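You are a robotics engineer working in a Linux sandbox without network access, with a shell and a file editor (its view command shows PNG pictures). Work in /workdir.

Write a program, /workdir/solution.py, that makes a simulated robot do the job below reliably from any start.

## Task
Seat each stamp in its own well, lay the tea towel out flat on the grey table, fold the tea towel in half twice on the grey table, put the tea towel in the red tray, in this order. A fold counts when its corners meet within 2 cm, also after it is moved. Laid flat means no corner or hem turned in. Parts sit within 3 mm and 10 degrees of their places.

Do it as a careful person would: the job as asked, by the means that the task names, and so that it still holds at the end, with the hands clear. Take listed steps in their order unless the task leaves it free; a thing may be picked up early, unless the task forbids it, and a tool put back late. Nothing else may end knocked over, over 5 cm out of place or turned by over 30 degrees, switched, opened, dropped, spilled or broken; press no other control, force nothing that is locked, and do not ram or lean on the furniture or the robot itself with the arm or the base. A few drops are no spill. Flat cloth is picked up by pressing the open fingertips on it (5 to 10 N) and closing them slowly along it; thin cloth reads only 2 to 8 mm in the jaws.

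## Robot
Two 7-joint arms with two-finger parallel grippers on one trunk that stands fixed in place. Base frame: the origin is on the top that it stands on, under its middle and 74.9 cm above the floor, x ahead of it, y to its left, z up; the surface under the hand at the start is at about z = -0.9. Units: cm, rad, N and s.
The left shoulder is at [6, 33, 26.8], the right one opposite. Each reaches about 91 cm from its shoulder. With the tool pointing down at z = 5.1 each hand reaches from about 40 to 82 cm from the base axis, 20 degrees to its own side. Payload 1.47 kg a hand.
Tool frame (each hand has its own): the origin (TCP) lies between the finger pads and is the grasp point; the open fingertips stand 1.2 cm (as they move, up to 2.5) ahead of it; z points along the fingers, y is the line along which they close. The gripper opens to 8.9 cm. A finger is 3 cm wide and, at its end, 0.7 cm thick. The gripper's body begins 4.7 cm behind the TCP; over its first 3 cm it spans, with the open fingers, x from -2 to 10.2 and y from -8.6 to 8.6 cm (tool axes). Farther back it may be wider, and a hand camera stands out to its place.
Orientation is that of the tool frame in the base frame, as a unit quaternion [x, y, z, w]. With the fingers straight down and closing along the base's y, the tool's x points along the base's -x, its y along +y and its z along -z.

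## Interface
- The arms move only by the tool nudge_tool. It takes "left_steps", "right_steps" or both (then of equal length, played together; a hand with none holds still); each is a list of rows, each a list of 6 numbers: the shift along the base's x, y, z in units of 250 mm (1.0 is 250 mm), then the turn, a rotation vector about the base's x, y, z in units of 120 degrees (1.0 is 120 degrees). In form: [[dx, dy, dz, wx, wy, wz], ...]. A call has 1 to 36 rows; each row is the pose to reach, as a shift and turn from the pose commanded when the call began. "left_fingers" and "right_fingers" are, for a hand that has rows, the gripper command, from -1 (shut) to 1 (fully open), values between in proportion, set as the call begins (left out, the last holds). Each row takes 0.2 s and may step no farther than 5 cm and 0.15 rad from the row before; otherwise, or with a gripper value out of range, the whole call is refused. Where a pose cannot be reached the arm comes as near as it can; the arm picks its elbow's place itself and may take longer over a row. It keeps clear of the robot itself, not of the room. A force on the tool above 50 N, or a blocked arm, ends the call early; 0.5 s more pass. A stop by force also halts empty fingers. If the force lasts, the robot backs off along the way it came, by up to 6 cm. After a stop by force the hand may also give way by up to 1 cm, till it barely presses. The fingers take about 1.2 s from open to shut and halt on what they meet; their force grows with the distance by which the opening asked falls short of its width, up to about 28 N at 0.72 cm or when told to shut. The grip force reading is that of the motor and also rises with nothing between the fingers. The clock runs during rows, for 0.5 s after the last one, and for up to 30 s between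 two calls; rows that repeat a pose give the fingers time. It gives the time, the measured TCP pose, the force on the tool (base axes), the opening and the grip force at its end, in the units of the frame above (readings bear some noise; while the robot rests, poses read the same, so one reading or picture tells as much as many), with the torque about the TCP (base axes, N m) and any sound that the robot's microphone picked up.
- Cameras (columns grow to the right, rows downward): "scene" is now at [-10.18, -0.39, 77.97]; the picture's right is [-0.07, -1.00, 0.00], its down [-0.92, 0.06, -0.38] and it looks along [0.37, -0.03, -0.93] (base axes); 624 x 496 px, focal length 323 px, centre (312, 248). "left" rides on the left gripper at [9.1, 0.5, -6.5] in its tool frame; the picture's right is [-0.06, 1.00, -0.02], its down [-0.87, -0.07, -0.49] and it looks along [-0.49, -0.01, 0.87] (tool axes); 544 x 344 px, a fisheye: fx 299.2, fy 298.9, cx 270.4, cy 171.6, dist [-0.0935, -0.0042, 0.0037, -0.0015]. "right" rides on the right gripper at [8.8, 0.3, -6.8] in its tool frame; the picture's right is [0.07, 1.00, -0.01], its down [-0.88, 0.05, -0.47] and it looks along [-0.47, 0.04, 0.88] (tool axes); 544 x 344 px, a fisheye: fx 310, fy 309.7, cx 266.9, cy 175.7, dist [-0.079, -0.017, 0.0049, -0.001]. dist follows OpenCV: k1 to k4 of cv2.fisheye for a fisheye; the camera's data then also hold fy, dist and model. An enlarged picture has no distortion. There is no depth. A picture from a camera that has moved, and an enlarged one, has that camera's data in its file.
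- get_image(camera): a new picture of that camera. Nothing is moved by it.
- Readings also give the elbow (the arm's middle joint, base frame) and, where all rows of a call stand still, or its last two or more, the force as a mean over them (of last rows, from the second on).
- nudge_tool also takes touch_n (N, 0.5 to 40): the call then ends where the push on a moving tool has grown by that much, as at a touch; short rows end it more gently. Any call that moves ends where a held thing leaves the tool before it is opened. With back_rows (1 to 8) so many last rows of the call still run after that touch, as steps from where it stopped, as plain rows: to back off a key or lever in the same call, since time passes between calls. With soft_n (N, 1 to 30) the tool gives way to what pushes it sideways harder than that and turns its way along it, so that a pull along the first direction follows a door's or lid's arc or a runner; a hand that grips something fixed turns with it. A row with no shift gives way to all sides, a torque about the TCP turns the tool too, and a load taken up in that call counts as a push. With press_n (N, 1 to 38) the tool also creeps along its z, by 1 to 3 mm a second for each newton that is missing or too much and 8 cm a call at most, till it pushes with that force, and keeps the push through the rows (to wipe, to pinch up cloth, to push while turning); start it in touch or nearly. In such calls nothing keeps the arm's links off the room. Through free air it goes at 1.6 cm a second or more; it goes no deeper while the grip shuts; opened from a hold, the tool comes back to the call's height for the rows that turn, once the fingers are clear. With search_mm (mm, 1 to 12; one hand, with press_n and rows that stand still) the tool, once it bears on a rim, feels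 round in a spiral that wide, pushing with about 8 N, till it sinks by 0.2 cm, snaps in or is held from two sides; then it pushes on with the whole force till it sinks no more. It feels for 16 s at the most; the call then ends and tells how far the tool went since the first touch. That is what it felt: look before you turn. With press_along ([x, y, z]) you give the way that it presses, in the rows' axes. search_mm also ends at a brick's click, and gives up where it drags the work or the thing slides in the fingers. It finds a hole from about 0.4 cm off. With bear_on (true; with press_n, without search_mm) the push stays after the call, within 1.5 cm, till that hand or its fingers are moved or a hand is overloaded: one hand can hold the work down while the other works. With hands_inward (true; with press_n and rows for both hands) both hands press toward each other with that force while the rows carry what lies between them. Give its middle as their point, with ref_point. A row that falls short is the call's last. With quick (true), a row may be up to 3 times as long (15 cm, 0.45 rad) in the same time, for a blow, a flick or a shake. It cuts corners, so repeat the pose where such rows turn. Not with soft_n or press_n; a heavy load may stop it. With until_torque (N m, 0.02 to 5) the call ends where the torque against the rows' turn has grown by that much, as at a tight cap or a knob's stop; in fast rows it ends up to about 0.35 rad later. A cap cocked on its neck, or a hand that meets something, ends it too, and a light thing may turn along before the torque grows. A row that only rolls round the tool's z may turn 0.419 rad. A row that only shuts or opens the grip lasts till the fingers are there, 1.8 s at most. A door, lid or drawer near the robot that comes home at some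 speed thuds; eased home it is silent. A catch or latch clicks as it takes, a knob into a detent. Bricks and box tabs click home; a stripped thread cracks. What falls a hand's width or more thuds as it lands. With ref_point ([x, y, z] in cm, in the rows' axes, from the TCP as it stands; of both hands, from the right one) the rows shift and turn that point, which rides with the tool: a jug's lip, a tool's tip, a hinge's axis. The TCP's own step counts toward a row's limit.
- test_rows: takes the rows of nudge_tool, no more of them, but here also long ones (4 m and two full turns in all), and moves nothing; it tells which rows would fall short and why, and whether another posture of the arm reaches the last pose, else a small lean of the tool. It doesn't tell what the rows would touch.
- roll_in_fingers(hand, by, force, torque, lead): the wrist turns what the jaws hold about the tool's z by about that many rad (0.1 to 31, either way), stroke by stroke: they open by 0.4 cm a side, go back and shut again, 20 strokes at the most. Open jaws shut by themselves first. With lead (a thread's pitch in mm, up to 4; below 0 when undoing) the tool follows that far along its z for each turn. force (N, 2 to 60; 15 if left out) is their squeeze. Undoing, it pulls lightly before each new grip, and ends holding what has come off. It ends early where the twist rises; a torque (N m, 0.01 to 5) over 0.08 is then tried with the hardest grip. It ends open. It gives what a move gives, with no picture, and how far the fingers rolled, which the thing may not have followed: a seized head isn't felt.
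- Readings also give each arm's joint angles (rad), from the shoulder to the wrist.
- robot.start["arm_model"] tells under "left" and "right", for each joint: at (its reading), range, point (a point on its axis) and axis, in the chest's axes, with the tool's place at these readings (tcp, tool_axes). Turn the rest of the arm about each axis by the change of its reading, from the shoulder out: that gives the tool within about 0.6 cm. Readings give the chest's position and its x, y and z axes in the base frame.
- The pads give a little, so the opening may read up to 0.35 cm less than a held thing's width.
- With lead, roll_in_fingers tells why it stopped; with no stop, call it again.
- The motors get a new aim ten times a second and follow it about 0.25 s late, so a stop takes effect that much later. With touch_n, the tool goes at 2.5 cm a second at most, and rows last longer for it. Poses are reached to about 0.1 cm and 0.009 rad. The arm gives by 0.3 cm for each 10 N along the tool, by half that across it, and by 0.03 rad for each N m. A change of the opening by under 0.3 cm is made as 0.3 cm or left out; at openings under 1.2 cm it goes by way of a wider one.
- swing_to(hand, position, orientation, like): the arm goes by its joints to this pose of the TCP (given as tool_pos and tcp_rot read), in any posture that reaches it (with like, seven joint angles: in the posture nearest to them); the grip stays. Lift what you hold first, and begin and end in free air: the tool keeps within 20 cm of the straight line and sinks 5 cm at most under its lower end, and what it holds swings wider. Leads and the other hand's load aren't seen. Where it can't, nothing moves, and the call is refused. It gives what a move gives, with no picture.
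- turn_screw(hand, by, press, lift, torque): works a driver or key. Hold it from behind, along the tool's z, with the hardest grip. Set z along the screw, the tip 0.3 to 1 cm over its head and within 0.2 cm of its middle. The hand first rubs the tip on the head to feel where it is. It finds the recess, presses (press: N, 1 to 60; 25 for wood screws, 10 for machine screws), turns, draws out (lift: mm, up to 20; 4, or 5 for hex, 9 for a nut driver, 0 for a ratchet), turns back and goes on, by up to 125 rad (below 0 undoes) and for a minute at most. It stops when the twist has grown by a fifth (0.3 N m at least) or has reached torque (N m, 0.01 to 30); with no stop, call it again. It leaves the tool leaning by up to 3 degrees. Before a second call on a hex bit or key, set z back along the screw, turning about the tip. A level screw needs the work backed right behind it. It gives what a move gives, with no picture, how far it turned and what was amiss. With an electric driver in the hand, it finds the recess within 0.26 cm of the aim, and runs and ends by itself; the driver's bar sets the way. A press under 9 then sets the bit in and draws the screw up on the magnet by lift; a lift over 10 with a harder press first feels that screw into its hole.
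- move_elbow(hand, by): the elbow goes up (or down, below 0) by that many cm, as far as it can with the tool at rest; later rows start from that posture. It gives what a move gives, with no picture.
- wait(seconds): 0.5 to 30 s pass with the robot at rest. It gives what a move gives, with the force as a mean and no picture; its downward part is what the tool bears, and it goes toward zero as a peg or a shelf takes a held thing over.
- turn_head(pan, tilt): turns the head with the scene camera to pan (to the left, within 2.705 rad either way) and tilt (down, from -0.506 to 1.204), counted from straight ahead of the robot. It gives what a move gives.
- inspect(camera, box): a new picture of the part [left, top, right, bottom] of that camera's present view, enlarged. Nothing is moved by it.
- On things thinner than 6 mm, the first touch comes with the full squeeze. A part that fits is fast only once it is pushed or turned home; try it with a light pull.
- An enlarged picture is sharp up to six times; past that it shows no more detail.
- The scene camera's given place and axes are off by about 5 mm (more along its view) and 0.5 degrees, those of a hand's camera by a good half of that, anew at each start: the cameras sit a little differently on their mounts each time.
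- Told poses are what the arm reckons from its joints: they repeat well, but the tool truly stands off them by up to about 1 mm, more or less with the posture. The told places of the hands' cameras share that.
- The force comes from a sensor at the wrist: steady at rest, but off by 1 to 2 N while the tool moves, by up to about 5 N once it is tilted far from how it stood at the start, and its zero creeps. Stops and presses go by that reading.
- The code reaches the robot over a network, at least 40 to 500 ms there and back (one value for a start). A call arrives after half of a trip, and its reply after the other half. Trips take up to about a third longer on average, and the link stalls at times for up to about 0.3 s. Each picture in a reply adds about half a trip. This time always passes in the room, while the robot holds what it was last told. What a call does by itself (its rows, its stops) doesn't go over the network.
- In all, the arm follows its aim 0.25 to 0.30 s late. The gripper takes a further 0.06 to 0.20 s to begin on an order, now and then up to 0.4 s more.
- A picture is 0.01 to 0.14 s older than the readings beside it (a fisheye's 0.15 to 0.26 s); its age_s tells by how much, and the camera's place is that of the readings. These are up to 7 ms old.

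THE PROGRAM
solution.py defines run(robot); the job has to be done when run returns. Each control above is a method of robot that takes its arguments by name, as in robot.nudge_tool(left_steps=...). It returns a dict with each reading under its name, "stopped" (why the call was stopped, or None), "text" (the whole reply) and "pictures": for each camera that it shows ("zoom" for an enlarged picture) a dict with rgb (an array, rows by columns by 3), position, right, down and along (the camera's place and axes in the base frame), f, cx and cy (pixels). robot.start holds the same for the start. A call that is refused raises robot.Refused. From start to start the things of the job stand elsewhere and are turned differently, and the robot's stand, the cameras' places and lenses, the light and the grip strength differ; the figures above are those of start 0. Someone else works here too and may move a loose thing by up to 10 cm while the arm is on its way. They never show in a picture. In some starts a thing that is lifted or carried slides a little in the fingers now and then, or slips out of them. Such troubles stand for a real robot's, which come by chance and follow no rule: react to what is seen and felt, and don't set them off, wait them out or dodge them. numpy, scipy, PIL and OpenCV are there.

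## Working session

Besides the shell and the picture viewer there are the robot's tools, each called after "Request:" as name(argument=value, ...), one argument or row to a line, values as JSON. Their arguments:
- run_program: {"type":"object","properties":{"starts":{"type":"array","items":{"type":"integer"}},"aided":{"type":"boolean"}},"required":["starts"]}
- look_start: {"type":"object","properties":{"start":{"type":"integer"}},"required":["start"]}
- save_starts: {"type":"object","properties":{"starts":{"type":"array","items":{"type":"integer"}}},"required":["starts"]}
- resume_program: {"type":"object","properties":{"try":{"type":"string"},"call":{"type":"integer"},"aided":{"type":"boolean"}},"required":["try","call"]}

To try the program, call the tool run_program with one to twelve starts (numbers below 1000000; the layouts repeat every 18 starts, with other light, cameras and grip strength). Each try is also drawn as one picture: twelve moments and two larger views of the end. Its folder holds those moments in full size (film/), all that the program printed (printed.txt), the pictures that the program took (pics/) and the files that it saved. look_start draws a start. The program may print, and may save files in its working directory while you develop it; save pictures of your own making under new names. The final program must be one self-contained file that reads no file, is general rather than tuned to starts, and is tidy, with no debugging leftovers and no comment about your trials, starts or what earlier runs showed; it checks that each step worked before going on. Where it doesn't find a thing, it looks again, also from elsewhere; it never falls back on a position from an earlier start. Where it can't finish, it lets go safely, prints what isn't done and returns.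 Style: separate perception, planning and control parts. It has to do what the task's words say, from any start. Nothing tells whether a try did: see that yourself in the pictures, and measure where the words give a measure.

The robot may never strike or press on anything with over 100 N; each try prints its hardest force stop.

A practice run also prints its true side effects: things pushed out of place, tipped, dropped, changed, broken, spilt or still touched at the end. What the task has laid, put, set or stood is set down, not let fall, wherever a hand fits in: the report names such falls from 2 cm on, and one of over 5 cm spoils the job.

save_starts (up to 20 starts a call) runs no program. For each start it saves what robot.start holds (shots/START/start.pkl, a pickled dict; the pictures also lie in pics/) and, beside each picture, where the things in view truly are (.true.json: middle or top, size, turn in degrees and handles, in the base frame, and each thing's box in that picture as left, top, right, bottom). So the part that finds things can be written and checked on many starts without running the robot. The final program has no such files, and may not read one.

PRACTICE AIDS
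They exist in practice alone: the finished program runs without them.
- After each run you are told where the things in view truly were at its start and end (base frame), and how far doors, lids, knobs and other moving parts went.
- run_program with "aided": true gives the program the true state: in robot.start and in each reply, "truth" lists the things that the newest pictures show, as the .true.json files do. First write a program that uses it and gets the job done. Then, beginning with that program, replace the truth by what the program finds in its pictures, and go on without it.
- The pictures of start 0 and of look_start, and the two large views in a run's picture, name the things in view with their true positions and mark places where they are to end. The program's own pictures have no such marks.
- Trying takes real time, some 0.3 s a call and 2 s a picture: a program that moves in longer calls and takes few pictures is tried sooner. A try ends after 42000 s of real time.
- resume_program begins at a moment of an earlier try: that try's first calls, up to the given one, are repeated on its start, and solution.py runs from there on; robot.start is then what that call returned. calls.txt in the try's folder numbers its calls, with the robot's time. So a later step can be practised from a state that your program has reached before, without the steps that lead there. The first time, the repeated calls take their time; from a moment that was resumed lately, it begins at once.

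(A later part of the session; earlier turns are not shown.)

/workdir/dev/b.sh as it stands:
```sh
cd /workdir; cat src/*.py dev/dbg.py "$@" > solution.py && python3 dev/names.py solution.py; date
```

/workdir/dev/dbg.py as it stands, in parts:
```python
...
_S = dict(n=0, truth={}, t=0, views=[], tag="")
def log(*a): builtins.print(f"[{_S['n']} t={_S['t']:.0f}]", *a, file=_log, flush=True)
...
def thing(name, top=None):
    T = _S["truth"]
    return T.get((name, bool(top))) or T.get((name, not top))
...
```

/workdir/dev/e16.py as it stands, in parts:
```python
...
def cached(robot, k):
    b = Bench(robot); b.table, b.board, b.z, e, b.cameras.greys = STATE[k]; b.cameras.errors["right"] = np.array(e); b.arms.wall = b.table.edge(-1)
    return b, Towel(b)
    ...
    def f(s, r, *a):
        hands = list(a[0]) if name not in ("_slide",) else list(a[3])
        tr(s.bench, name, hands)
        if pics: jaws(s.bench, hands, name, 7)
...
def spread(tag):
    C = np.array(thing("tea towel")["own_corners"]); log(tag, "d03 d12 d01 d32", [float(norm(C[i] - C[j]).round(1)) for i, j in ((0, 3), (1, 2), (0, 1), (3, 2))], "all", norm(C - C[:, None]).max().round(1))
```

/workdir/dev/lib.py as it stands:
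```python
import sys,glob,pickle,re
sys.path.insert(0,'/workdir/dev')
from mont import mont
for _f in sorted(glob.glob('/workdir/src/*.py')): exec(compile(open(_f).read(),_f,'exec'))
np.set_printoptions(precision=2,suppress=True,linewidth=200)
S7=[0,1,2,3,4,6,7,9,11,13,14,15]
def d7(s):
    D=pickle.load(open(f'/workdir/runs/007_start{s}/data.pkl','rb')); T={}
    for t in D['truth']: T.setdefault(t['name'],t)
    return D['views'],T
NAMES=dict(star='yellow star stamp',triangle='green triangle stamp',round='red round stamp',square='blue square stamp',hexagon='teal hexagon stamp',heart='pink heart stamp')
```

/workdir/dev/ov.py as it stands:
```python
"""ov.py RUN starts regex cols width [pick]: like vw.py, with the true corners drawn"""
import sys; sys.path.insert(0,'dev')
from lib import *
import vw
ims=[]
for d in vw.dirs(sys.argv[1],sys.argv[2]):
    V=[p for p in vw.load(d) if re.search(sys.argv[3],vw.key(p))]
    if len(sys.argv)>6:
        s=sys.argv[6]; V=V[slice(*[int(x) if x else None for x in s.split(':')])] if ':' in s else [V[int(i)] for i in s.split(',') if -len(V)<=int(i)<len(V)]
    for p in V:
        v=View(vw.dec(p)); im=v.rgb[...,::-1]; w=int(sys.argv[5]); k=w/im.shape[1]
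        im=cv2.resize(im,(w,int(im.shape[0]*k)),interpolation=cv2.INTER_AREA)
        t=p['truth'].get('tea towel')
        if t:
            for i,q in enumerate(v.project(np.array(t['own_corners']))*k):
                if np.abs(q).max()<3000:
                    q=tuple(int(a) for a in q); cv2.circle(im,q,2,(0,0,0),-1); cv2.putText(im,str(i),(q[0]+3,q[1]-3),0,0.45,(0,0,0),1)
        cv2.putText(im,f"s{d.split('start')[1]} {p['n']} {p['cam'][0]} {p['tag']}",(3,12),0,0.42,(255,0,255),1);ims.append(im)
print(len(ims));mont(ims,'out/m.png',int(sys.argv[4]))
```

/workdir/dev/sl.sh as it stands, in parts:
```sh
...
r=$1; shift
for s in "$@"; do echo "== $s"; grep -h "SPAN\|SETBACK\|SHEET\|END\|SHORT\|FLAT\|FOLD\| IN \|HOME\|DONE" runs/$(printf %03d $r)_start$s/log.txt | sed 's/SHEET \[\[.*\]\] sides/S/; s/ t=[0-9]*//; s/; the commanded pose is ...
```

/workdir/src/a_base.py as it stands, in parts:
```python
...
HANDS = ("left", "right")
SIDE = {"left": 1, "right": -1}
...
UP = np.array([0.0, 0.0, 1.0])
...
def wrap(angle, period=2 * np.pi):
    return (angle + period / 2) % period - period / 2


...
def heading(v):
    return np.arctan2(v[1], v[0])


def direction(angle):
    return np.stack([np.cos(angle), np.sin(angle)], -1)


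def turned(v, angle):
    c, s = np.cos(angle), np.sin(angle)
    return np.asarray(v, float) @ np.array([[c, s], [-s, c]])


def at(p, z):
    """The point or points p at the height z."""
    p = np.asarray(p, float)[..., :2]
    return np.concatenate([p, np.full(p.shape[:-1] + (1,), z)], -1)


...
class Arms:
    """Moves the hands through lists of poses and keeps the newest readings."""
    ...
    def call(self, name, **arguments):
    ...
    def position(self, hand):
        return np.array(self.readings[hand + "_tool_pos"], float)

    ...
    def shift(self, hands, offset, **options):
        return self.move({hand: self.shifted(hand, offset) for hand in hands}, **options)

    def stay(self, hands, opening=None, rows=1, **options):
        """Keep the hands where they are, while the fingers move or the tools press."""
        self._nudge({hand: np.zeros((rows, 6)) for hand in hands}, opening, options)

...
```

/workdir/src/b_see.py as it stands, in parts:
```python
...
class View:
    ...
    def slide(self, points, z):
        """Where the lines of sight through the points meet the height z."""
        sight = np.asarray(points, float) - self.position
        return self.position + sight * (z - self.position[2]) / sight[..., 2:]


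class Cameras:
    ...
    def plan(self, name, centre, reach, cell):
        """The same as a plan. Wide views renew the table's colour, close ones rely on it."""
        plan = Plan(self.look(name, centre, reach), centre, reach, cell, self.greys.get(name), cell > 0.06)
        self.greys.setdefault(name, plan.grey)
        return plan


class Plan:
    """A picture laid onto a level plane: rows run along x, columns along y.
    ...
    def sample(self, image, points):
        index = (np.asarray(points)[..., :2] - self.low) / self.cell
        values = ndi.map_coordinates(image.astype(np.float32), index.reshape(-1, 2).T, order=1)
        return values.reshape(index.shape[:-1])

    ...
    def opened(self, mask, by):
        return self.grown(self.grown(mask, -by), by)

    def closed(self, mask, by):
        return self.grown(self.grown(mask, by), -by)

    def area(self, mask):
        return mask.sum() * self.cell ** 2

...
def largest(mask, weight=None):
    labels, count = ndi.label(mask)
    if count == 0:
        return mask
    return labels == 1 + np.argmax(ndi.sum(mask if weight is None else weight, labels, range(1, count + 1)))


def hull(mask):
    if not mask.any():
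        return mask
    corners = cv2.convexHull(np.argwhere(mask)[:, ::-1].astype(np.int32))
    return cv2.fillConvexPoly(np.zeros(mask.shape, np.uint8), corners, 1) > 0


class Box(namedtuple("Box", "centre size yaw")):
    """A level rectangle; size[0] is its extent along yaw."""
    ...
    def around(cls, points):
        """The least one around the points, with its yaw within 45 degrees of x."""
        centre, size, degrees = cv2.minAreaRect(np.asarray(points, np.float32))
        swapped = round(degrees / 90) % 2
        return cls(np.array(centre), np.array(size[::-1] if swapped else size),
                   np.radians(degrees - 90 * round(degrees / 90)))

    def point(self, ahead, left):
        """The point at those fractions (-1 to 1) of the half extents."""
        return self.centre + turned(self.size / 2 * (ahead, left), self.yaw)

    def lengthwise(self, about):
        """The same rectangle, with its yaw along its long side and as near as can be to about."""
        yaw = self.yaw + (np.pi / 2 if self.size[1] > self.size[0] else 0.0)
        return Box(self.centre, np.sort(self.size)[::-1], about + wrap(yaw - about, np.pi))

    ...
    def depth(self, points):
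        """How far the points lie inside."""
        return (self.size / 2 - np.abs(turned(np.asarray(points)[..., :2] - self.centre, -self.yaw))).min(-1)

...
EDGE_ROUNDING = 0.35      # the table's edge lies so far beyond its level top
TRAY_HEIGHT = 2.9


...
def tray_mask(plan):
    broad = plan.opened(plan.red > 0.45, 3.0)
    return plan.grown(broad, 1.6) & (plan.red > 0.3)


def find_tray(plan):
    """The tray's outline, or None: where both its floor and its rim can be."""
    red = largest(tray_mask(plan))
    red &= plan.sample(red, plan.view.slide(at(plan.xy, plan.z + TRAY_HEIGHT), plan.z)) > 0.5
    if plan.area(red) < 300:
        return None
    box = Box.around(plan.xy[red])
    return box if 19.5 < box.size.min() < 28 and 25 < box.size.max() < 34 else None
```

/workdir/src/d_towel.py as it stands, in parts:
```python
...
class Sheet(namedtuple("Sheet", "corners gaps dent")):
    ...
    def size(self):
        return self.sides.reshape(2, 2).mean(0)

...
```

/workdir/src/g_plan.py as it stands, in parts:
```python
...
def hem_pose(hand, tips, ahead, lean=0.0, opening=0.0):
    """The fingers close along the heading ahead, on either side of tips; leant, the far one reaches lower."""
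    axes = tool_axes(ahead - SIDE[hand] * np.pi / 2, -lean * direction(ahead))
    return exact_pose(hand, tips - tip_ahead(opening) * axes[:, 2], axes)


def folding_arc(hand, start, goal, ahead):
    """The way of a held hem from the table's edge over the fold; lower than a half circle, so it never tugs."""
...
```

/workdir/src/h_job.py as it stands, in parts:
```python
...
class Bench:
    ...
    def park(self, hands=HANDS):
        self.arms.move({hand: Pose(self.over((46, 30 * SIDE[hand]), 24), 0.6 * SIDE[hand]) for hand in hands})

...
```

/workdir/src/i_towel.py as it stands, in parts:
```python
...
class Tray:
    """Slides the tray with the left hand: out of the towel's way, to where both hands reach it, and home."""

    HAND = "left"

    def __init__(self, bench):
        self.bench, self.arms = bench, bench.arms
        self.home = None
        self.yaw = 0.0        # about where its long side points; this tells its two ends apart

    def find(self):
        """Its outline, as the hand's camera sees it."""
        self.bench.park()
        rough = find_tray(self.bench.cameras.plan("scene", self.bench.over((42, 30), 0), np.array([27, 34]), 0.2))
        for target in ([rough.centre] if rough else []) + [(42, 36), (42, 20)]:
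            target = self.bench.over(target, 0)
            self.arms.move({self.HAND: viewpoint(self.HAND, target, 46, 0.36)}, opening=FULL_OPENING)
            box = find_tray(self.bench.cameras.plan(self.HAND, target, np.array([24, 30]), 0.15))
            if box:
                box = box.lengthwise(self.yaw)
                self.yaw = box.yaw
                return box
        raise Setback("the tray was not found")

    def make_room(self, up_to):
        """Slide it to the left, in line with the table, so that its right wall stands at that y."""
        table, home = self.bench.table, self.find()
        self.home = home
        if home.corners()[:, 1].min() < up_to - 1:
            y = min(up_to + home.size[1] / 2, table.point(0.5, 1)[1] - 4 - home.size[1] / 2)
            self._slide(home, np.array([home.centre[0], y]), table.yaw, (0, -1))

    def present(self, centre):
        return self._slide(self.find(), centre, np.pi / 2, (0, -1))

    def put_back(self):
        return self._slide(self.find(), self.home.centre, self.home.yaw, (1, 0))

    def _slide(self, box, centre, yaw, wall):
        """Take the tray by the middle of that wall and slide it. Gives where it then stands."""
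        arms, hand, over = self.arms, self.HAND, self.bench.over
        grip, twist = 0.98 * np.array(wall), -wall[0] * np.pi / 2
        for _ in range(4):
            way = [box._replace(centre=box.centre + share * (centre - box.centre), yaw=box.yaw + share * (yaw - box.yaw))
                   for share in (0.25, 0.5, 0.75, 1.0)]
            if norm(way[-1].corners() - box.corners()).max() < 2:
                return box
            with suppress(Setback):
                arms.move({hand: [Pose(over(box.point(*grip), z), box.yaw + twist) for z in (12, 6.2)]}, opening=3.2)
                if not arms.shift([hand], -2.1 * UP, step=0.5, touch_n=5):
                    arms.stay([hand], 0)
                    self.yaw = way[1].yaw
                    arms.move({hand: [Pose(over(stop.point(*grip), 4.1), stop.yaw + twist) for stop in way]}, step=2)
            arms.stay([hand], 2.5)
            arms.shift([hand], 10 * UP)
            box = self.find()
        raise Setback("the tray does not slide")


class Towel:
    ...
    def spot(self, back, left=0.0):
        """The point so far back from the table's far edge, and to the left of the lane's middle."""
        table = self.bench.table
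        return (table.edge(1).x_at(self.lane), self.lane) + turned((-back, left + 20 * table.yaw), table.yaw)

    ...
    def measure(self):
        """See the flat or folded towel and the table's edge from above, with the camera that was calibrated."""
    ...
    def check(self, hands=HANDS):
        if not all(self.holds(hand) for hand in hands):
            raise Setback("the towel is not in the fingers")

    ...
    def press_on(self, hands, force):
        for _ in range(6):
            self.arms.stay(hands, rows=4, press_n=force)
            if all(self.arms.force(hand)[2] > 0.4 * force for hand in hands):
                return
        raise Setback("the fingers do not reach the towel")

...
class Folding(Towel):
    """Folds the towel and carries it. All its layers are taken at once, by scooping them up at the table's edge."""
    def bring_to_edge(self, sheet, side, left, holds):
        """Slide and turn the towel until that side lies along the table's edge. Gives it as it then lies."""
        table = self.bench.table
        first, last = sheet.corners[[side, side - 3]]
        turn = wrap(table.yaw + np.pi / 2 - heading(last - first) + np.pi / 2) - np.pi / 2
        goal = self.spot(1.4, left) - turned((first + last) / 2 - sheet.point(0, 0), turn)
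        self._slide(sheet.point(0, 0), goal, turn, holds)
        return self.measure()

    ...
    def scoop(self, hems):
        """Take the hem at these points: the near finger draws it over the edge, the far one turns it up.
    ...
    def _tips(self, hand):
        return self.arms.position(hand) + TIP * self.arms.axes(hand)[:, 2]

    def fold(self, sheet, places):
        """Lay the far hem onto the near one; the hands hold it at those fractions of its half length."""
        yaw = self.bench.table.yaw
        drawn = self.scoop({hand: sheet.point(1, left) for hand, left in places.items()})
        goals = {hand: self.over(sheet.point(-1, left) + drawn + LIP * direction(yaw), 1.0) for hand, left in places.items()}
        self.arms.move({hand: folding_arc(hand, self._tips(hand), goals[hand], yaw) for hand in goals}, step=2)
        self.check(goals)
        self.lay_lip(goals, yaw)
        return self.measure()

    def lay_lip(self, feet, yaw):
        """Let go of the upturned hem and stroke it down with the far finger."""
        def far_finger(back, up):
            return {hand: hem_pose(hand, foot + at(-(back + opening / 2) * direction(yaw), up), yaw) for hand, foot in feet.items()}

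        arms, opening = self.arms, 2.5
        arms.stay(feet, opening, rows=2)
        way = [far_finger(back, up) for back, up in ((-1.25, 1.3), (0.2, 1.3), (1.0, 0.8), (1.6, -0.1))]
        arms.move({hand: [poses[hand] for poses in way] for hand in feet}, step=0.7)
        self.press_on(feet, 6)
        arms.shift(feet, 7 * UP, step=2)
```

View /workdir/out/m.png

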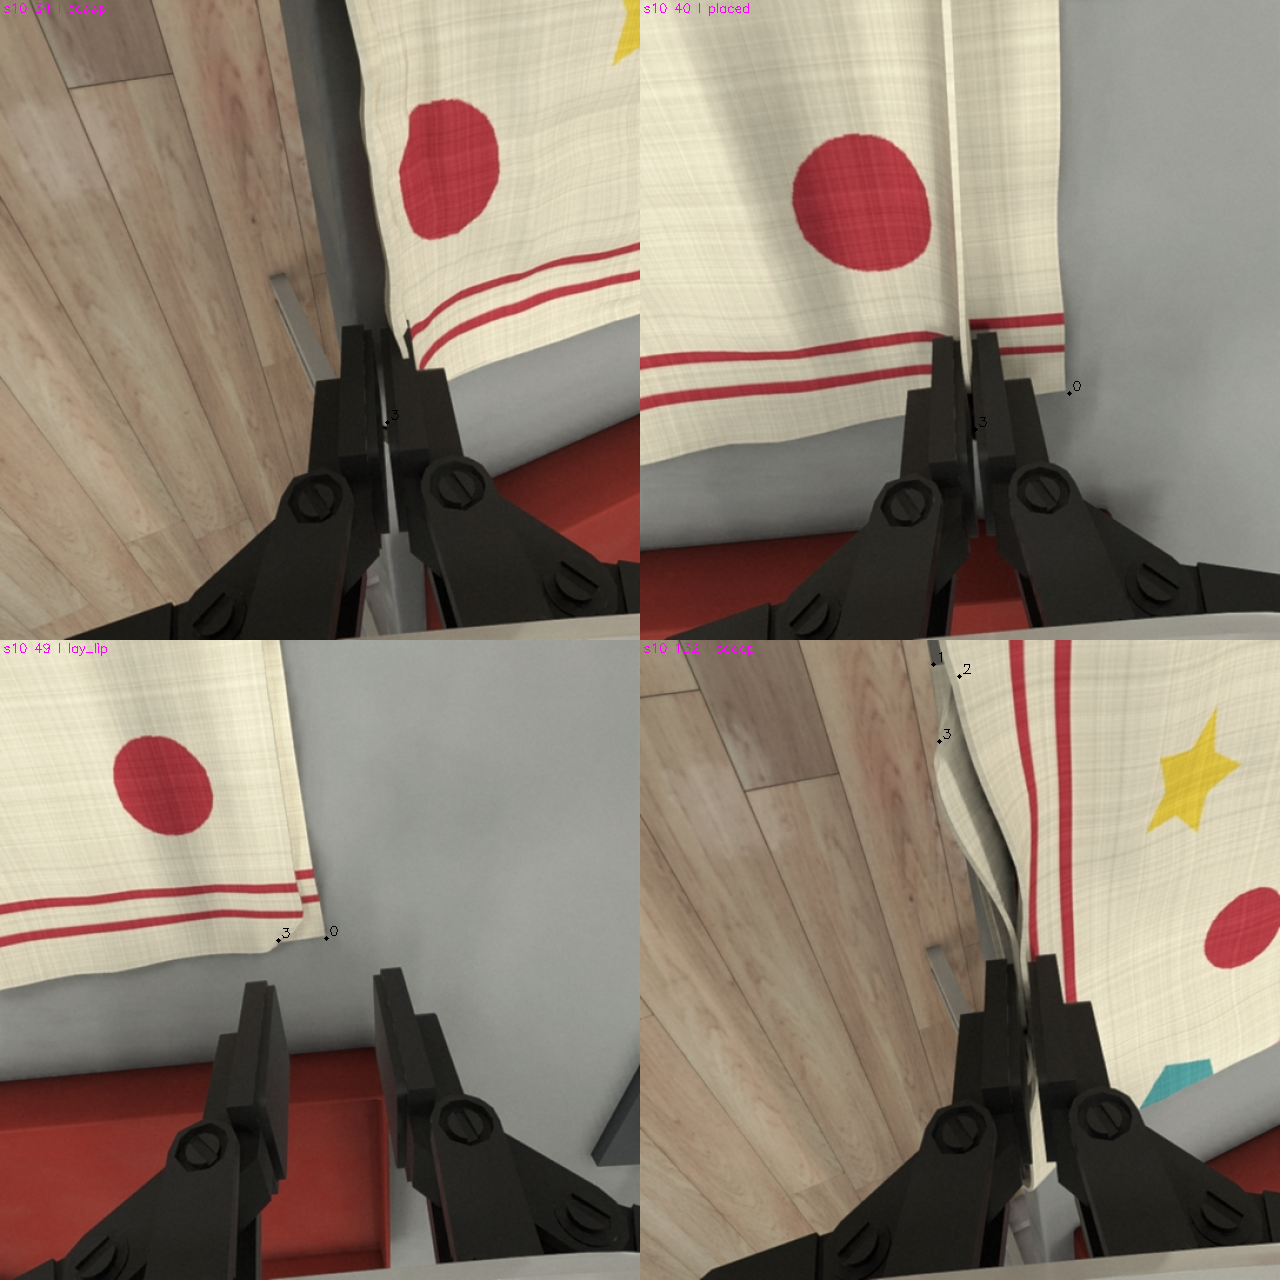

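```bash
cd /workdir
python3 - <<'E'
s=open('src/b_see.py').read()
s=s[:s.index('def find_tray')]+'''def find_tray(plan):
    """The outline of the tray, empty or loaded, or None: where both its floor and its rim can be."""
    for red in (largest(tray_mask(plan)), hull(largest(plan.red > 0.4))):
        red &= plan.sample(red, plan.view.slide(at(plan.xy, plan.z + TRAY_HEIGHT), plan.z)) > 0.5
        box = Box.around(plan.xy[red]) if plan.area(red) > 450 else None
        if box and 19.5 < box.size.min() < 28 and 25 < box.size.max() < 34:
            return box
    return None


def load_of(tray, plan):
    """The outline of what lies in the tray, or None."""
    pale = largest(plan.opened(plan.closed((tray.depth(plan.xy) > 0) & plan.seen & (plan.red < 0.3), 0.4), 1.5))
    return Box.around(plan.xy[pale]).lengthwise(tray.yaw) if plan.area(pale) > 50 else None

'''
s=s.replace("TRAY_HEIGHT = 2.9\n","TRAY_HEIGHT, TRAY_FLOOR = 2.9, 0.4\n")
open('src/b_see.py','w').write(s)

s=open('src/i_towel.py').read()
s=s.replace('''    """Slides the tray with the left hand: out of the towel's way, to where both hands reach it, and home."""''','''    """Slides the tray out of the towel's way and home again, with the left hand."""''')
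s=s.replace('''        self.home = None
        self.yaw = 0.0        # about where its long side points; this tells its two ends apart
''','''        self.home = None
        self.load = None      # the outline of what was last seen in it
''')
s=s.replace('''            box = find_tray(self.bench.cameras.plan(self.HAND, target, np.array([24, 30]), 0.15))
            if box:
                box = box.lengthwise(self.yaw)
                self.yaw = box.yaw
                return box
''','''            plan = self.bench.cameras.plan(self.HAND, target, np.array([24, 30]), 0.15)
            box = find_tray(plan)
            if box:
                box = box.lengthwise(0.0)
                self.load = load_of(box, Plan(plan.view, self.bench.over(box.centre, 1.5), 20, 0.1, plan.grey, False))
                return box
''')
a=s.index("    def present("); b=s.index("        for _ in range(4):\n            way = [box")
s=s[:a]+'''    def put_back(self):
        self._slide(self.find(), self.home.centre, self.home.yaw)

    def _slide(self, box, centre, yaw):
        """Take the tray by the middle of its right wall and slide it."""
        arms, hand, over, grip = self.arms, self.HAND, self.bench.over, (0, -0.98)
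'''+s[b:]
s=s.replace("table.yaw, (0, -1))","table.yaw)").replace("box.yaw + twist) for z in (12, 6.2)]}, opening=3.2)","box.yaw) for z in (12, 6.2)]}, opening=2.8)").replace("stop.yaw + twist","stop.yaw").replace("                    self.yaw = way[1].yaw\n","").replace(".max() < 2:\n                return box",".max() < 2:\n                return")
a=s.index("    def fold(self")
s=s[:a]+'''    def fold(self, sheet, places):
        """Lay the far hem onto the near one; the hands hold it at those fractions of its half length."""
        yaw = self.bench.table.yaw
        drawn = self.scoop({hand: sheet.point(1, left) for hand, left in places.items()})
        goals = {hand: self.over(sheet.point(-1, left) + drawn + 2.0 * direction(yaw), 1.0) for hand, left in places.items()}
        self.arms.move({hand: folding_arc(hand, self._tips(hand), goals[hand], yaw) for hand in goals}, step=2)
        self.check(goals)
        self.lay_lip(goals, places, yaw)
        return self.measure()

    def lay_lip(self, feet, places, yaw):
        """Let go of the upturned hem, stroke it down with the far finger and pat it."""
        def move(*way):
            arms.move({hand: [hem_pose(hand, foot + at(turned((-back - opening / 2, out * places[hand]), yaw), up), yaw)
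                              for back, out, up in way] for hand, foot in feet.items()}, step=0.8)

        arms, opening = self.arms, 2.5
        arms.stay(feet, opening, rows=2)
        move((-1.25, 0, 0.6), (-1.0, 1, 0.6), (0.6, 1, 0.5), (1.8, 1, 0.0), (3.2, 1.5, -0.1), (2.8, 1, 0.5), (1.6, 0.5, 0.5), (1.6, 0.5, -0.1))
        self.press_on(feet, 6)
        arms.shift(feet, 7 * UP, step=2)

    def put_in(self, tray, packet):
        """Take the packet by its fold and lay it into the tray, its open end first."""
        def over_tray(back, height):
            return hem_pose(hand, self.over(end - back * direction(tray.yaw), TRAY_FLOOR + height), tray.yaw)

        arms, hand, yaw = self.arms, "left", self.bench.table.yaw
        self.scoop({hand: packet.point(1, 0)})
        start = self._tips(hand)[:2]
        end = tray.centre + turned((min(tray.size[0] / 2 - 4.2, 10.0), 0.5), tray.yaw)
        lift = [hem_pose(hand, self.over(start - back * direction(yaw), height), yaw, lean)
                for back, height, lean in ((1, 6, 0.35), (4, 12, 0.3), (9, 17, 0.15), (14, 21, 0), (15, 25, 0))]
        arms.move({hand: lift}, step=2)
        arms.move({hand: over_tray(19.5, 24.5)}, step=2)
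        arms.stay([hand], rows=4)
        self.check([hand])
        for back, height in ((19.5, 19.5), (13, 16.5), (6, 11.5), (1.5, 5.5), (0, 1.2)):
            arms.move({hand: over_tray(back, height)}, step=1.5)
        arms.stay([hand], 2.2, rows=2)
        arms.move({hand: [over_tray(0, 5), over_tray(1.5, 5)]}, step=1.5)
        arms.stay([hand], 0.5, rows=2)
        arms.move({hand: [over_tray(*way) for way in ((1.5, 3), (0, 2.6), (-1, 1.4))]}, step=0.8)
        self.press_on([hand], 5)
        arms.shift([hand], 10 * UP, step=3)

'''
s=s.replace("turn = wrap(table.yaw + np.pi / 2 - heading(last - first) + np.pi / 2) - np.pi / 2","turn = wrap(table.yaw + np.pi / 2 - heading(last - first))")
open('src/i_towel.py','w').write(s)
E
cat >> dev/e16.py <<'E'
_n0 = Arms._nudge
def _n1(self, steps, opening, options):
    r = _n0(self, steps, opening, options)
    if _S.get("trace") and not options:
        self.call("get_image", camera="scene")
        log("  T", opening, [(self.position(h).round(1).tolist(), self.opening(h)) for h in steps], thing("tea towel")["own_corners"])
    return r
Arms._nudge = _n1
E
cat > dev/e17.py <<'E'
def folds(b, f, tray, sheet):
    yaw = b.table.yaw
    sheet = f.bring_to_edge(sheet, 3, 0, {h: (sheet.point(0.85, 0.76 * SIDE[h]), yaw) for h in HANDS})
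    half = f.fold(sheet, {h: 0.93 * SIDE[h] for h in HANDS}); spread("FOLD1")
    half = f.bring_to_edge(half, 0, 11 - f.lane, {h: (half.point(0, 0.78 * SIDE[h]), yaw + np.pi / 2) for h in HANDS}); spread("TURN1")
    packet = f.fold(half, {"left": 0.0}); spread("FOLD2")
    box = tray.find()
    packet = f.bring_to_edge(packet, 3, 11 - f.lane, {"left": (packet.point(0.3, 0), yaw)}); spread("TURN2")
    _S["trace"] = True; f.put_in(box, packet); _S["trace"] = False; spread("IN"); tray.put_back(); spread("HOME"); log("LOAD", tray.load); b.park()
def run2(robot):
    b, t = cached(robot, 10); f = Folding(b); tray = Tray(b); tray.home = Box(np.array([43.1, 31.4]), None, 0.09)
    folds(b, f, tray, f.measure())
E
sh dev/b.sh dev/e13.py dev/e16.py dev/e17.py
```

```text
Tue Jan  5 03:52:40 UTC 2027
```

Request:
resume_program(
  try="025_start10",
  call=131,
  aided=true,
)

```text
start 10: the program ran to its end; ended at 622 s after 189 calls; force stops 0; side effects: none; picture: runs/030_start10/film.png
truly, at the start (base frame, cm): yellow star stamp middle [60.6, -44.5, 1.6], turned 72.0 degrees; green triangle stamp middle [60.0, -30.2, 1.6], turned -23.0 degrees; red round stamp middle [51.4, -46.2, 1.6], turned -124.0 degrees; blue square stamp middle [57.8, -39.1, 1.6], turned -34.0 degrees; teal hexagon stamp middle [52.4, -29.2, 1.6], turned -177.0 degrees; pink heart stamp middle [49.3, -36.0, 1.6], turned 121.0 degrees; tea towel middle [38.3, -5.8, 1.1], its own corners [[25.5, -11.7, -0.7], [41.1, -10.2, -0.7], [46.4, 2.0, -0.7], [30.9, -7.3, 2.4]], 23% lying open; grey table top [23.0, -2.7, -0.8], turned -86.0 degrees; red tray top [43.1, 31.4, -0.4], turned -85.0 degrees; wooden stamp holder middle [38.4, -35.7, 0.4], turned 86.0 degrees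; grey project board middle [45.7, -36.2, -0.3], turned 86.0 degrees
truly, at the end (base frame, cm): yellow star stamp middle [60.6, -44.5, 1.6], turned 72.0 degrees; green triangle stamp middle [60.0, -30.2, 1.6], turned -23.0 degrees; red round stamp middle [51.4, -46.2, 1.6], turned -124.0 degrees; blue square stamp middle [57.8, -39.1, 1.6], turned -34.0 degrees; teal hexagon stamp middle [52.4, -29.2, 1.6], turned -177.0 degrees; pink heart stamp middle [49.3, -36.0, 1.6], turned 121.0 degrees; tea towel middle [44.4, 32.1, 0.2], its own corners [[32.6, 38.9, 0.2], [35.1, 38.3, -0.3], [34.0, 37.4, -0.3], [32.8, 38.4, -0.3]], 26% lying open; grey table top [23.0, -2.7, -0.8], turned -86.0 degrees; red tray top [42.9, 31.4, -0.4], turned -85.0 degrees; red tray middle [42.9, 31.4, 0.8], turned 95.0 degrees; grey project board middle [45.7, -36.2, -0.3], turned 86.0 degrees; wooden stamp holder middle [38.4, -35.7, 0.4], turned 86.0 degrees
```

```bash
cd /workdir && cut -c1-240 runs/030_start10/log.txt | grep -v "TRUE\|_slide" | sed 's/SHEET \[\[.*\]\] sides/S/; s/ t=[0-9]*//' | tail -n +3; python3 dev/ov.py 30 all "left|right" 5 300 4:
```

```text
[31]   SHORT right [ 65.12 -18.15   3.36] None at [ 64.86 -18.37   2.54] 1.65 shift shut_and_lift
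[32]   TR scoop [('l', 0.22, 0.97, 0.2, 28.3, [1.0, -1.0, 0.0]), ('r', 0.28, 0.95, 0.16, 28.1, [0.0, -0.0, 0.0])] [[31.6, 21.7, -0.7], [34.2, -21.4, -0.7], [64.3, -19.4, 0.7], [61.5, 22.9, 1.7]]
[38]   TR placed [('l', 27.66, 1.03, 0.2, 27.8, [0.0, -0.0, 1.0]), ('r', 27.57, 1.01, 0.16, 27.8, [0.0, 0.0, 0.0])] [[31.2, 21.6, -0.7], [34.3, -21.4, -0.6], [36.9, -21.2, 0.9], [33.6, 21.2, 1.9]]
[47]   TR lay_lip [('l', 30.42, 6.92, 2.48, 0.0, [0.0, -0.0, 0.0]), ('r', 30.37, 7.01, 2.48, 0.1, [1.0, -0.0, 0.0])] [[31.3, 21.7, -0.7], [34.2, -21.4, -0.6], [35.2, -21.2, 0.2], [31.5, 21.1, -0.1]]
[56] S [16.   43.57 15.49 43.88] skew 0.44 gaps [0.69 0.22 0.45 0.46] dent 0.38
[56] FOLD1 d03 d12 d01 d32 [0.9, 1.3, 43.2, 42.5] all 43.2
[71] S [44.16 16.01 43.64 15.93] skew -0.72 gaps [0.14 0.3  0.7  0.62] dent 0.58
[71] TURN1 d03 d12 d01 d32 [0.9, 1.2, 43.0, 42.4] all 43.0
[85]   TR scoop [('l', 0.15, 1.22, 0.28, 28.0, [0.0, -1.0, 0.0])] [[63.2, 20.5, 1.3], [20.2, 18.1, -0.6], [20.4, 17.2, 0.2], [62.3, 20.4, 1.6]]
[89]   TR placed [('l', 39.74, 1.22, 0.28, 28.0, [0.0, -2.0, 6.0])] [[21.7, 17.6, 3.6], [20.4, 18.2, -0.6], [20.6, 17.1, -0.4], [19.7, 17.7, 2.2]]
[96]   TR lay_lip [('l', 42.69, 7.21, 2.48, 0.0, [0.0, -0.0, -0.0])] [[18.9, 18.4, -0.1], [20.4, 18.2, -0.7], [20.6, 17.2, -0.6], [19.1, 18.2, -0.7]]
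[103] S [22.21 16.51 22.73 16.61] skew 0.06 gaps [0.22 0.11 1.01 0.43] dent 0.59
[103] FOLD2 d03 d12 d01 d32 [0.7, 1.0, 1.6, 1.8] all 2.1
[109] TRAY [43.23 40.5 ] [30.59 22.13] 4.1
[120] S [22.3  16.55 22.39 16.67] skew 0.19 gaps [0.03 0.08 1.01 0.34] dent 0.25
[120] TURN2 d03 d12 d01 d32 [0.7, 1.0, 1.6, 1.8] all 2.2
[122]   T None [([45.9, 30.0, 23.2], 6.96), ([46.0, -30.1, 23.1], 8.88)] [[38.2, 18.9, -0.1], [39.7, 18.6, -0.7], [39.9, 17.6, -0.5], [38.4, 18.6, -0.7]]
[124]   T 5.0 [([60.9, 13.5, 7.5], 4.96)] [[38.2, 18.9, -0.1], [39.7, 18.6, -0.7], [39.9, 17.6, -0.5], [38.4, 18.6, -0.7]]
[126]   T 5.0 [([61.7, 12.5, 6.5], 4.96)] [[38.2, 18.9, -0.1], [39.7, 18.6, -0.7], [39.9, 17.6, -0.5], [38.4, 18.6, -0.7]]
[128]   T None [([61.8, 12.6, 1.1], 4.96)] [[38.2, 18.9, -0.1], [39.7, 18.6, -0.7], [39.9, 17.6, -0.5], [38.4, 18.6, -0.7]]
[135]   T 0 [([62.9, 12.6, 1.9], 0.76)] [[41.1, 18.3, -0.1], [42.3, 18.1, -0.7], [42.6, 17.2, -0.5], [41.3, 18.1, -0.7]]
[137]   T 0 [([62.9, 12.6, 1.9], 0.76)] [[41.1, 18.3, -0.1], [42.3, 18.1, -0.7], [42.6, 17.2, -0.5], [41.3, 18.1, -0.7]]
[139]   T None [([62.6, 12.6, 2.8], 0.64)] [[41.1, 18.3, -0.1], [42.3, 18.1, -0.7], [42.6, 17.2, -0.5], [41.3, 18.1, -0.7]]
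[139]   SHORT left [62.86 12.59  3.4 ] None at [62.64 12.65  2.84] -1.49 shift shut_and_lift
[140]   TR scoop [('l', 0.19, 1.25, 0.64, 19.6, [1.0, -1.0, -0.0])] [[41.1, 18.3, -0.1], [42.3, 18.1, -0.7], [42.6, 17.2, -0.5], [41.3, 18.1, -0.7]]
[144]   T None [([46.8, 11.5, 26.8], 0.6)] [[44.2, 19.5, 4.8], [49.4, 17.8, 4.6], [45.8, 17.9, 4.7], [45.7, 18.7, 4.3]]
[146]   T None [([33.8, 40.4, 26.6], 0.6)] [[30.8, 48.4, 4.8], [36.1, 46.6, 4.4], [32.4, 46.8, 4.7], [32.2, 47.6, 4.2]]
[148]   T None [([33.8, 40.3, 26.6], 0.6)] [[31.0, 48.5, 4.8], [36.2, 46.6, 4.4], [32.5, 46.9, 4.7], [32.4, 47.6, 4.2]]
[150]   T None [([33.7, 40.3, 21.6], 0.6)] [[31.0, 47.9, -0.3], [35.9, 46.6, -0.3], [32.9, 46.6, -0.1], [32.5, 47.3, -0.3]]
[152]   T None [([40.2, 40.8, 18.7], 0.6)] [[31.5, 48.1, -0.3], [35.4, 47.3, -0.3], [33.9, 46.6, -0.3], [32.4, 47.5, -0.3]]
[154]   T None [([47.2, 41.3, 13.7], 0.6)] [[32.0, 47.9, -0.2], [35.4, 47.3, -0.3], [34.1, 46.5, -0.3], [32.8, 47.5, -0.3]]
[156]   T None [([51.6, 41.6, 7.6], 0.6)] [[32.4, 47.9, 0.1], [35.5, 47.3, -0.3], [34.2, 46.5, -0.3], [32.9, 47.5, -0.3]]
[158]   T None [([53.2, 41.7, 3.4], 0.6)] [[32.4, 47.8, 0.1], [35.4, 47.3, -0.3], [34.2, 46.4, -0.3], [32.9, 47.5, -0.3]]
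[160]   T 2.2 [([53.1, 41.7, 3.4], 2.2)] [[32.4, 47.8, 0.1], [35.4, 47.3, -0.3], [34.2, 46.4, -0.3], [32.9, 47.5, -0.3]]
[162]   T None [([51.8, 41.7, 7.1], 2.2)] [[32.5, 47.9, 0.1], [35.4, 47.3, -0.3], [34.2, 46.4, -0.3], [32.9, 47.5, -0.3]]
[164]   T 0.5 [([51.8, 41.6, 7.1], 0.44)] [[32.5, 47.9, 0.1], [35.4, 47.3, -0.3], [34.2, 46.4, -0.3], [32.9, 47.5, -0.3]]
[166]   T None [([54.2, 41.8, 3.6], 0.44)] [[32.9, 48.0, 0.2], [35.4, 47.3, -0.3], [34.3, 46.4, -0.3], [33.1, 47.5, -0.3]]
[169]   T None [([54.2, 41.8, 13.2], 0.44)] [[33.0, 48.0, 0.1], [35.4, 47.3, -0.3], [34.3, 46.4, -0.3], [33.1, 47.5, -0.3]]
[169] IN d03 d12 d01 d32 [0.6, 1.4, 2.5, 1.6] all 2.5
[176] TRAY [43.25 40.48] [30.62 22.18] 4.0
[188] TRAY [43.14 31.73] [30.61 22.15] 5.7
[188] HOME d03 d12 d01 d32 [0.7, 1.4, 2.6, 1.6] all 2.6
[188] LOAD Box(centre=array([44.23, 32.  ]), size=array([22.84, 16.2 ]), yaw=np.float64(0.068520109663188))
15
```

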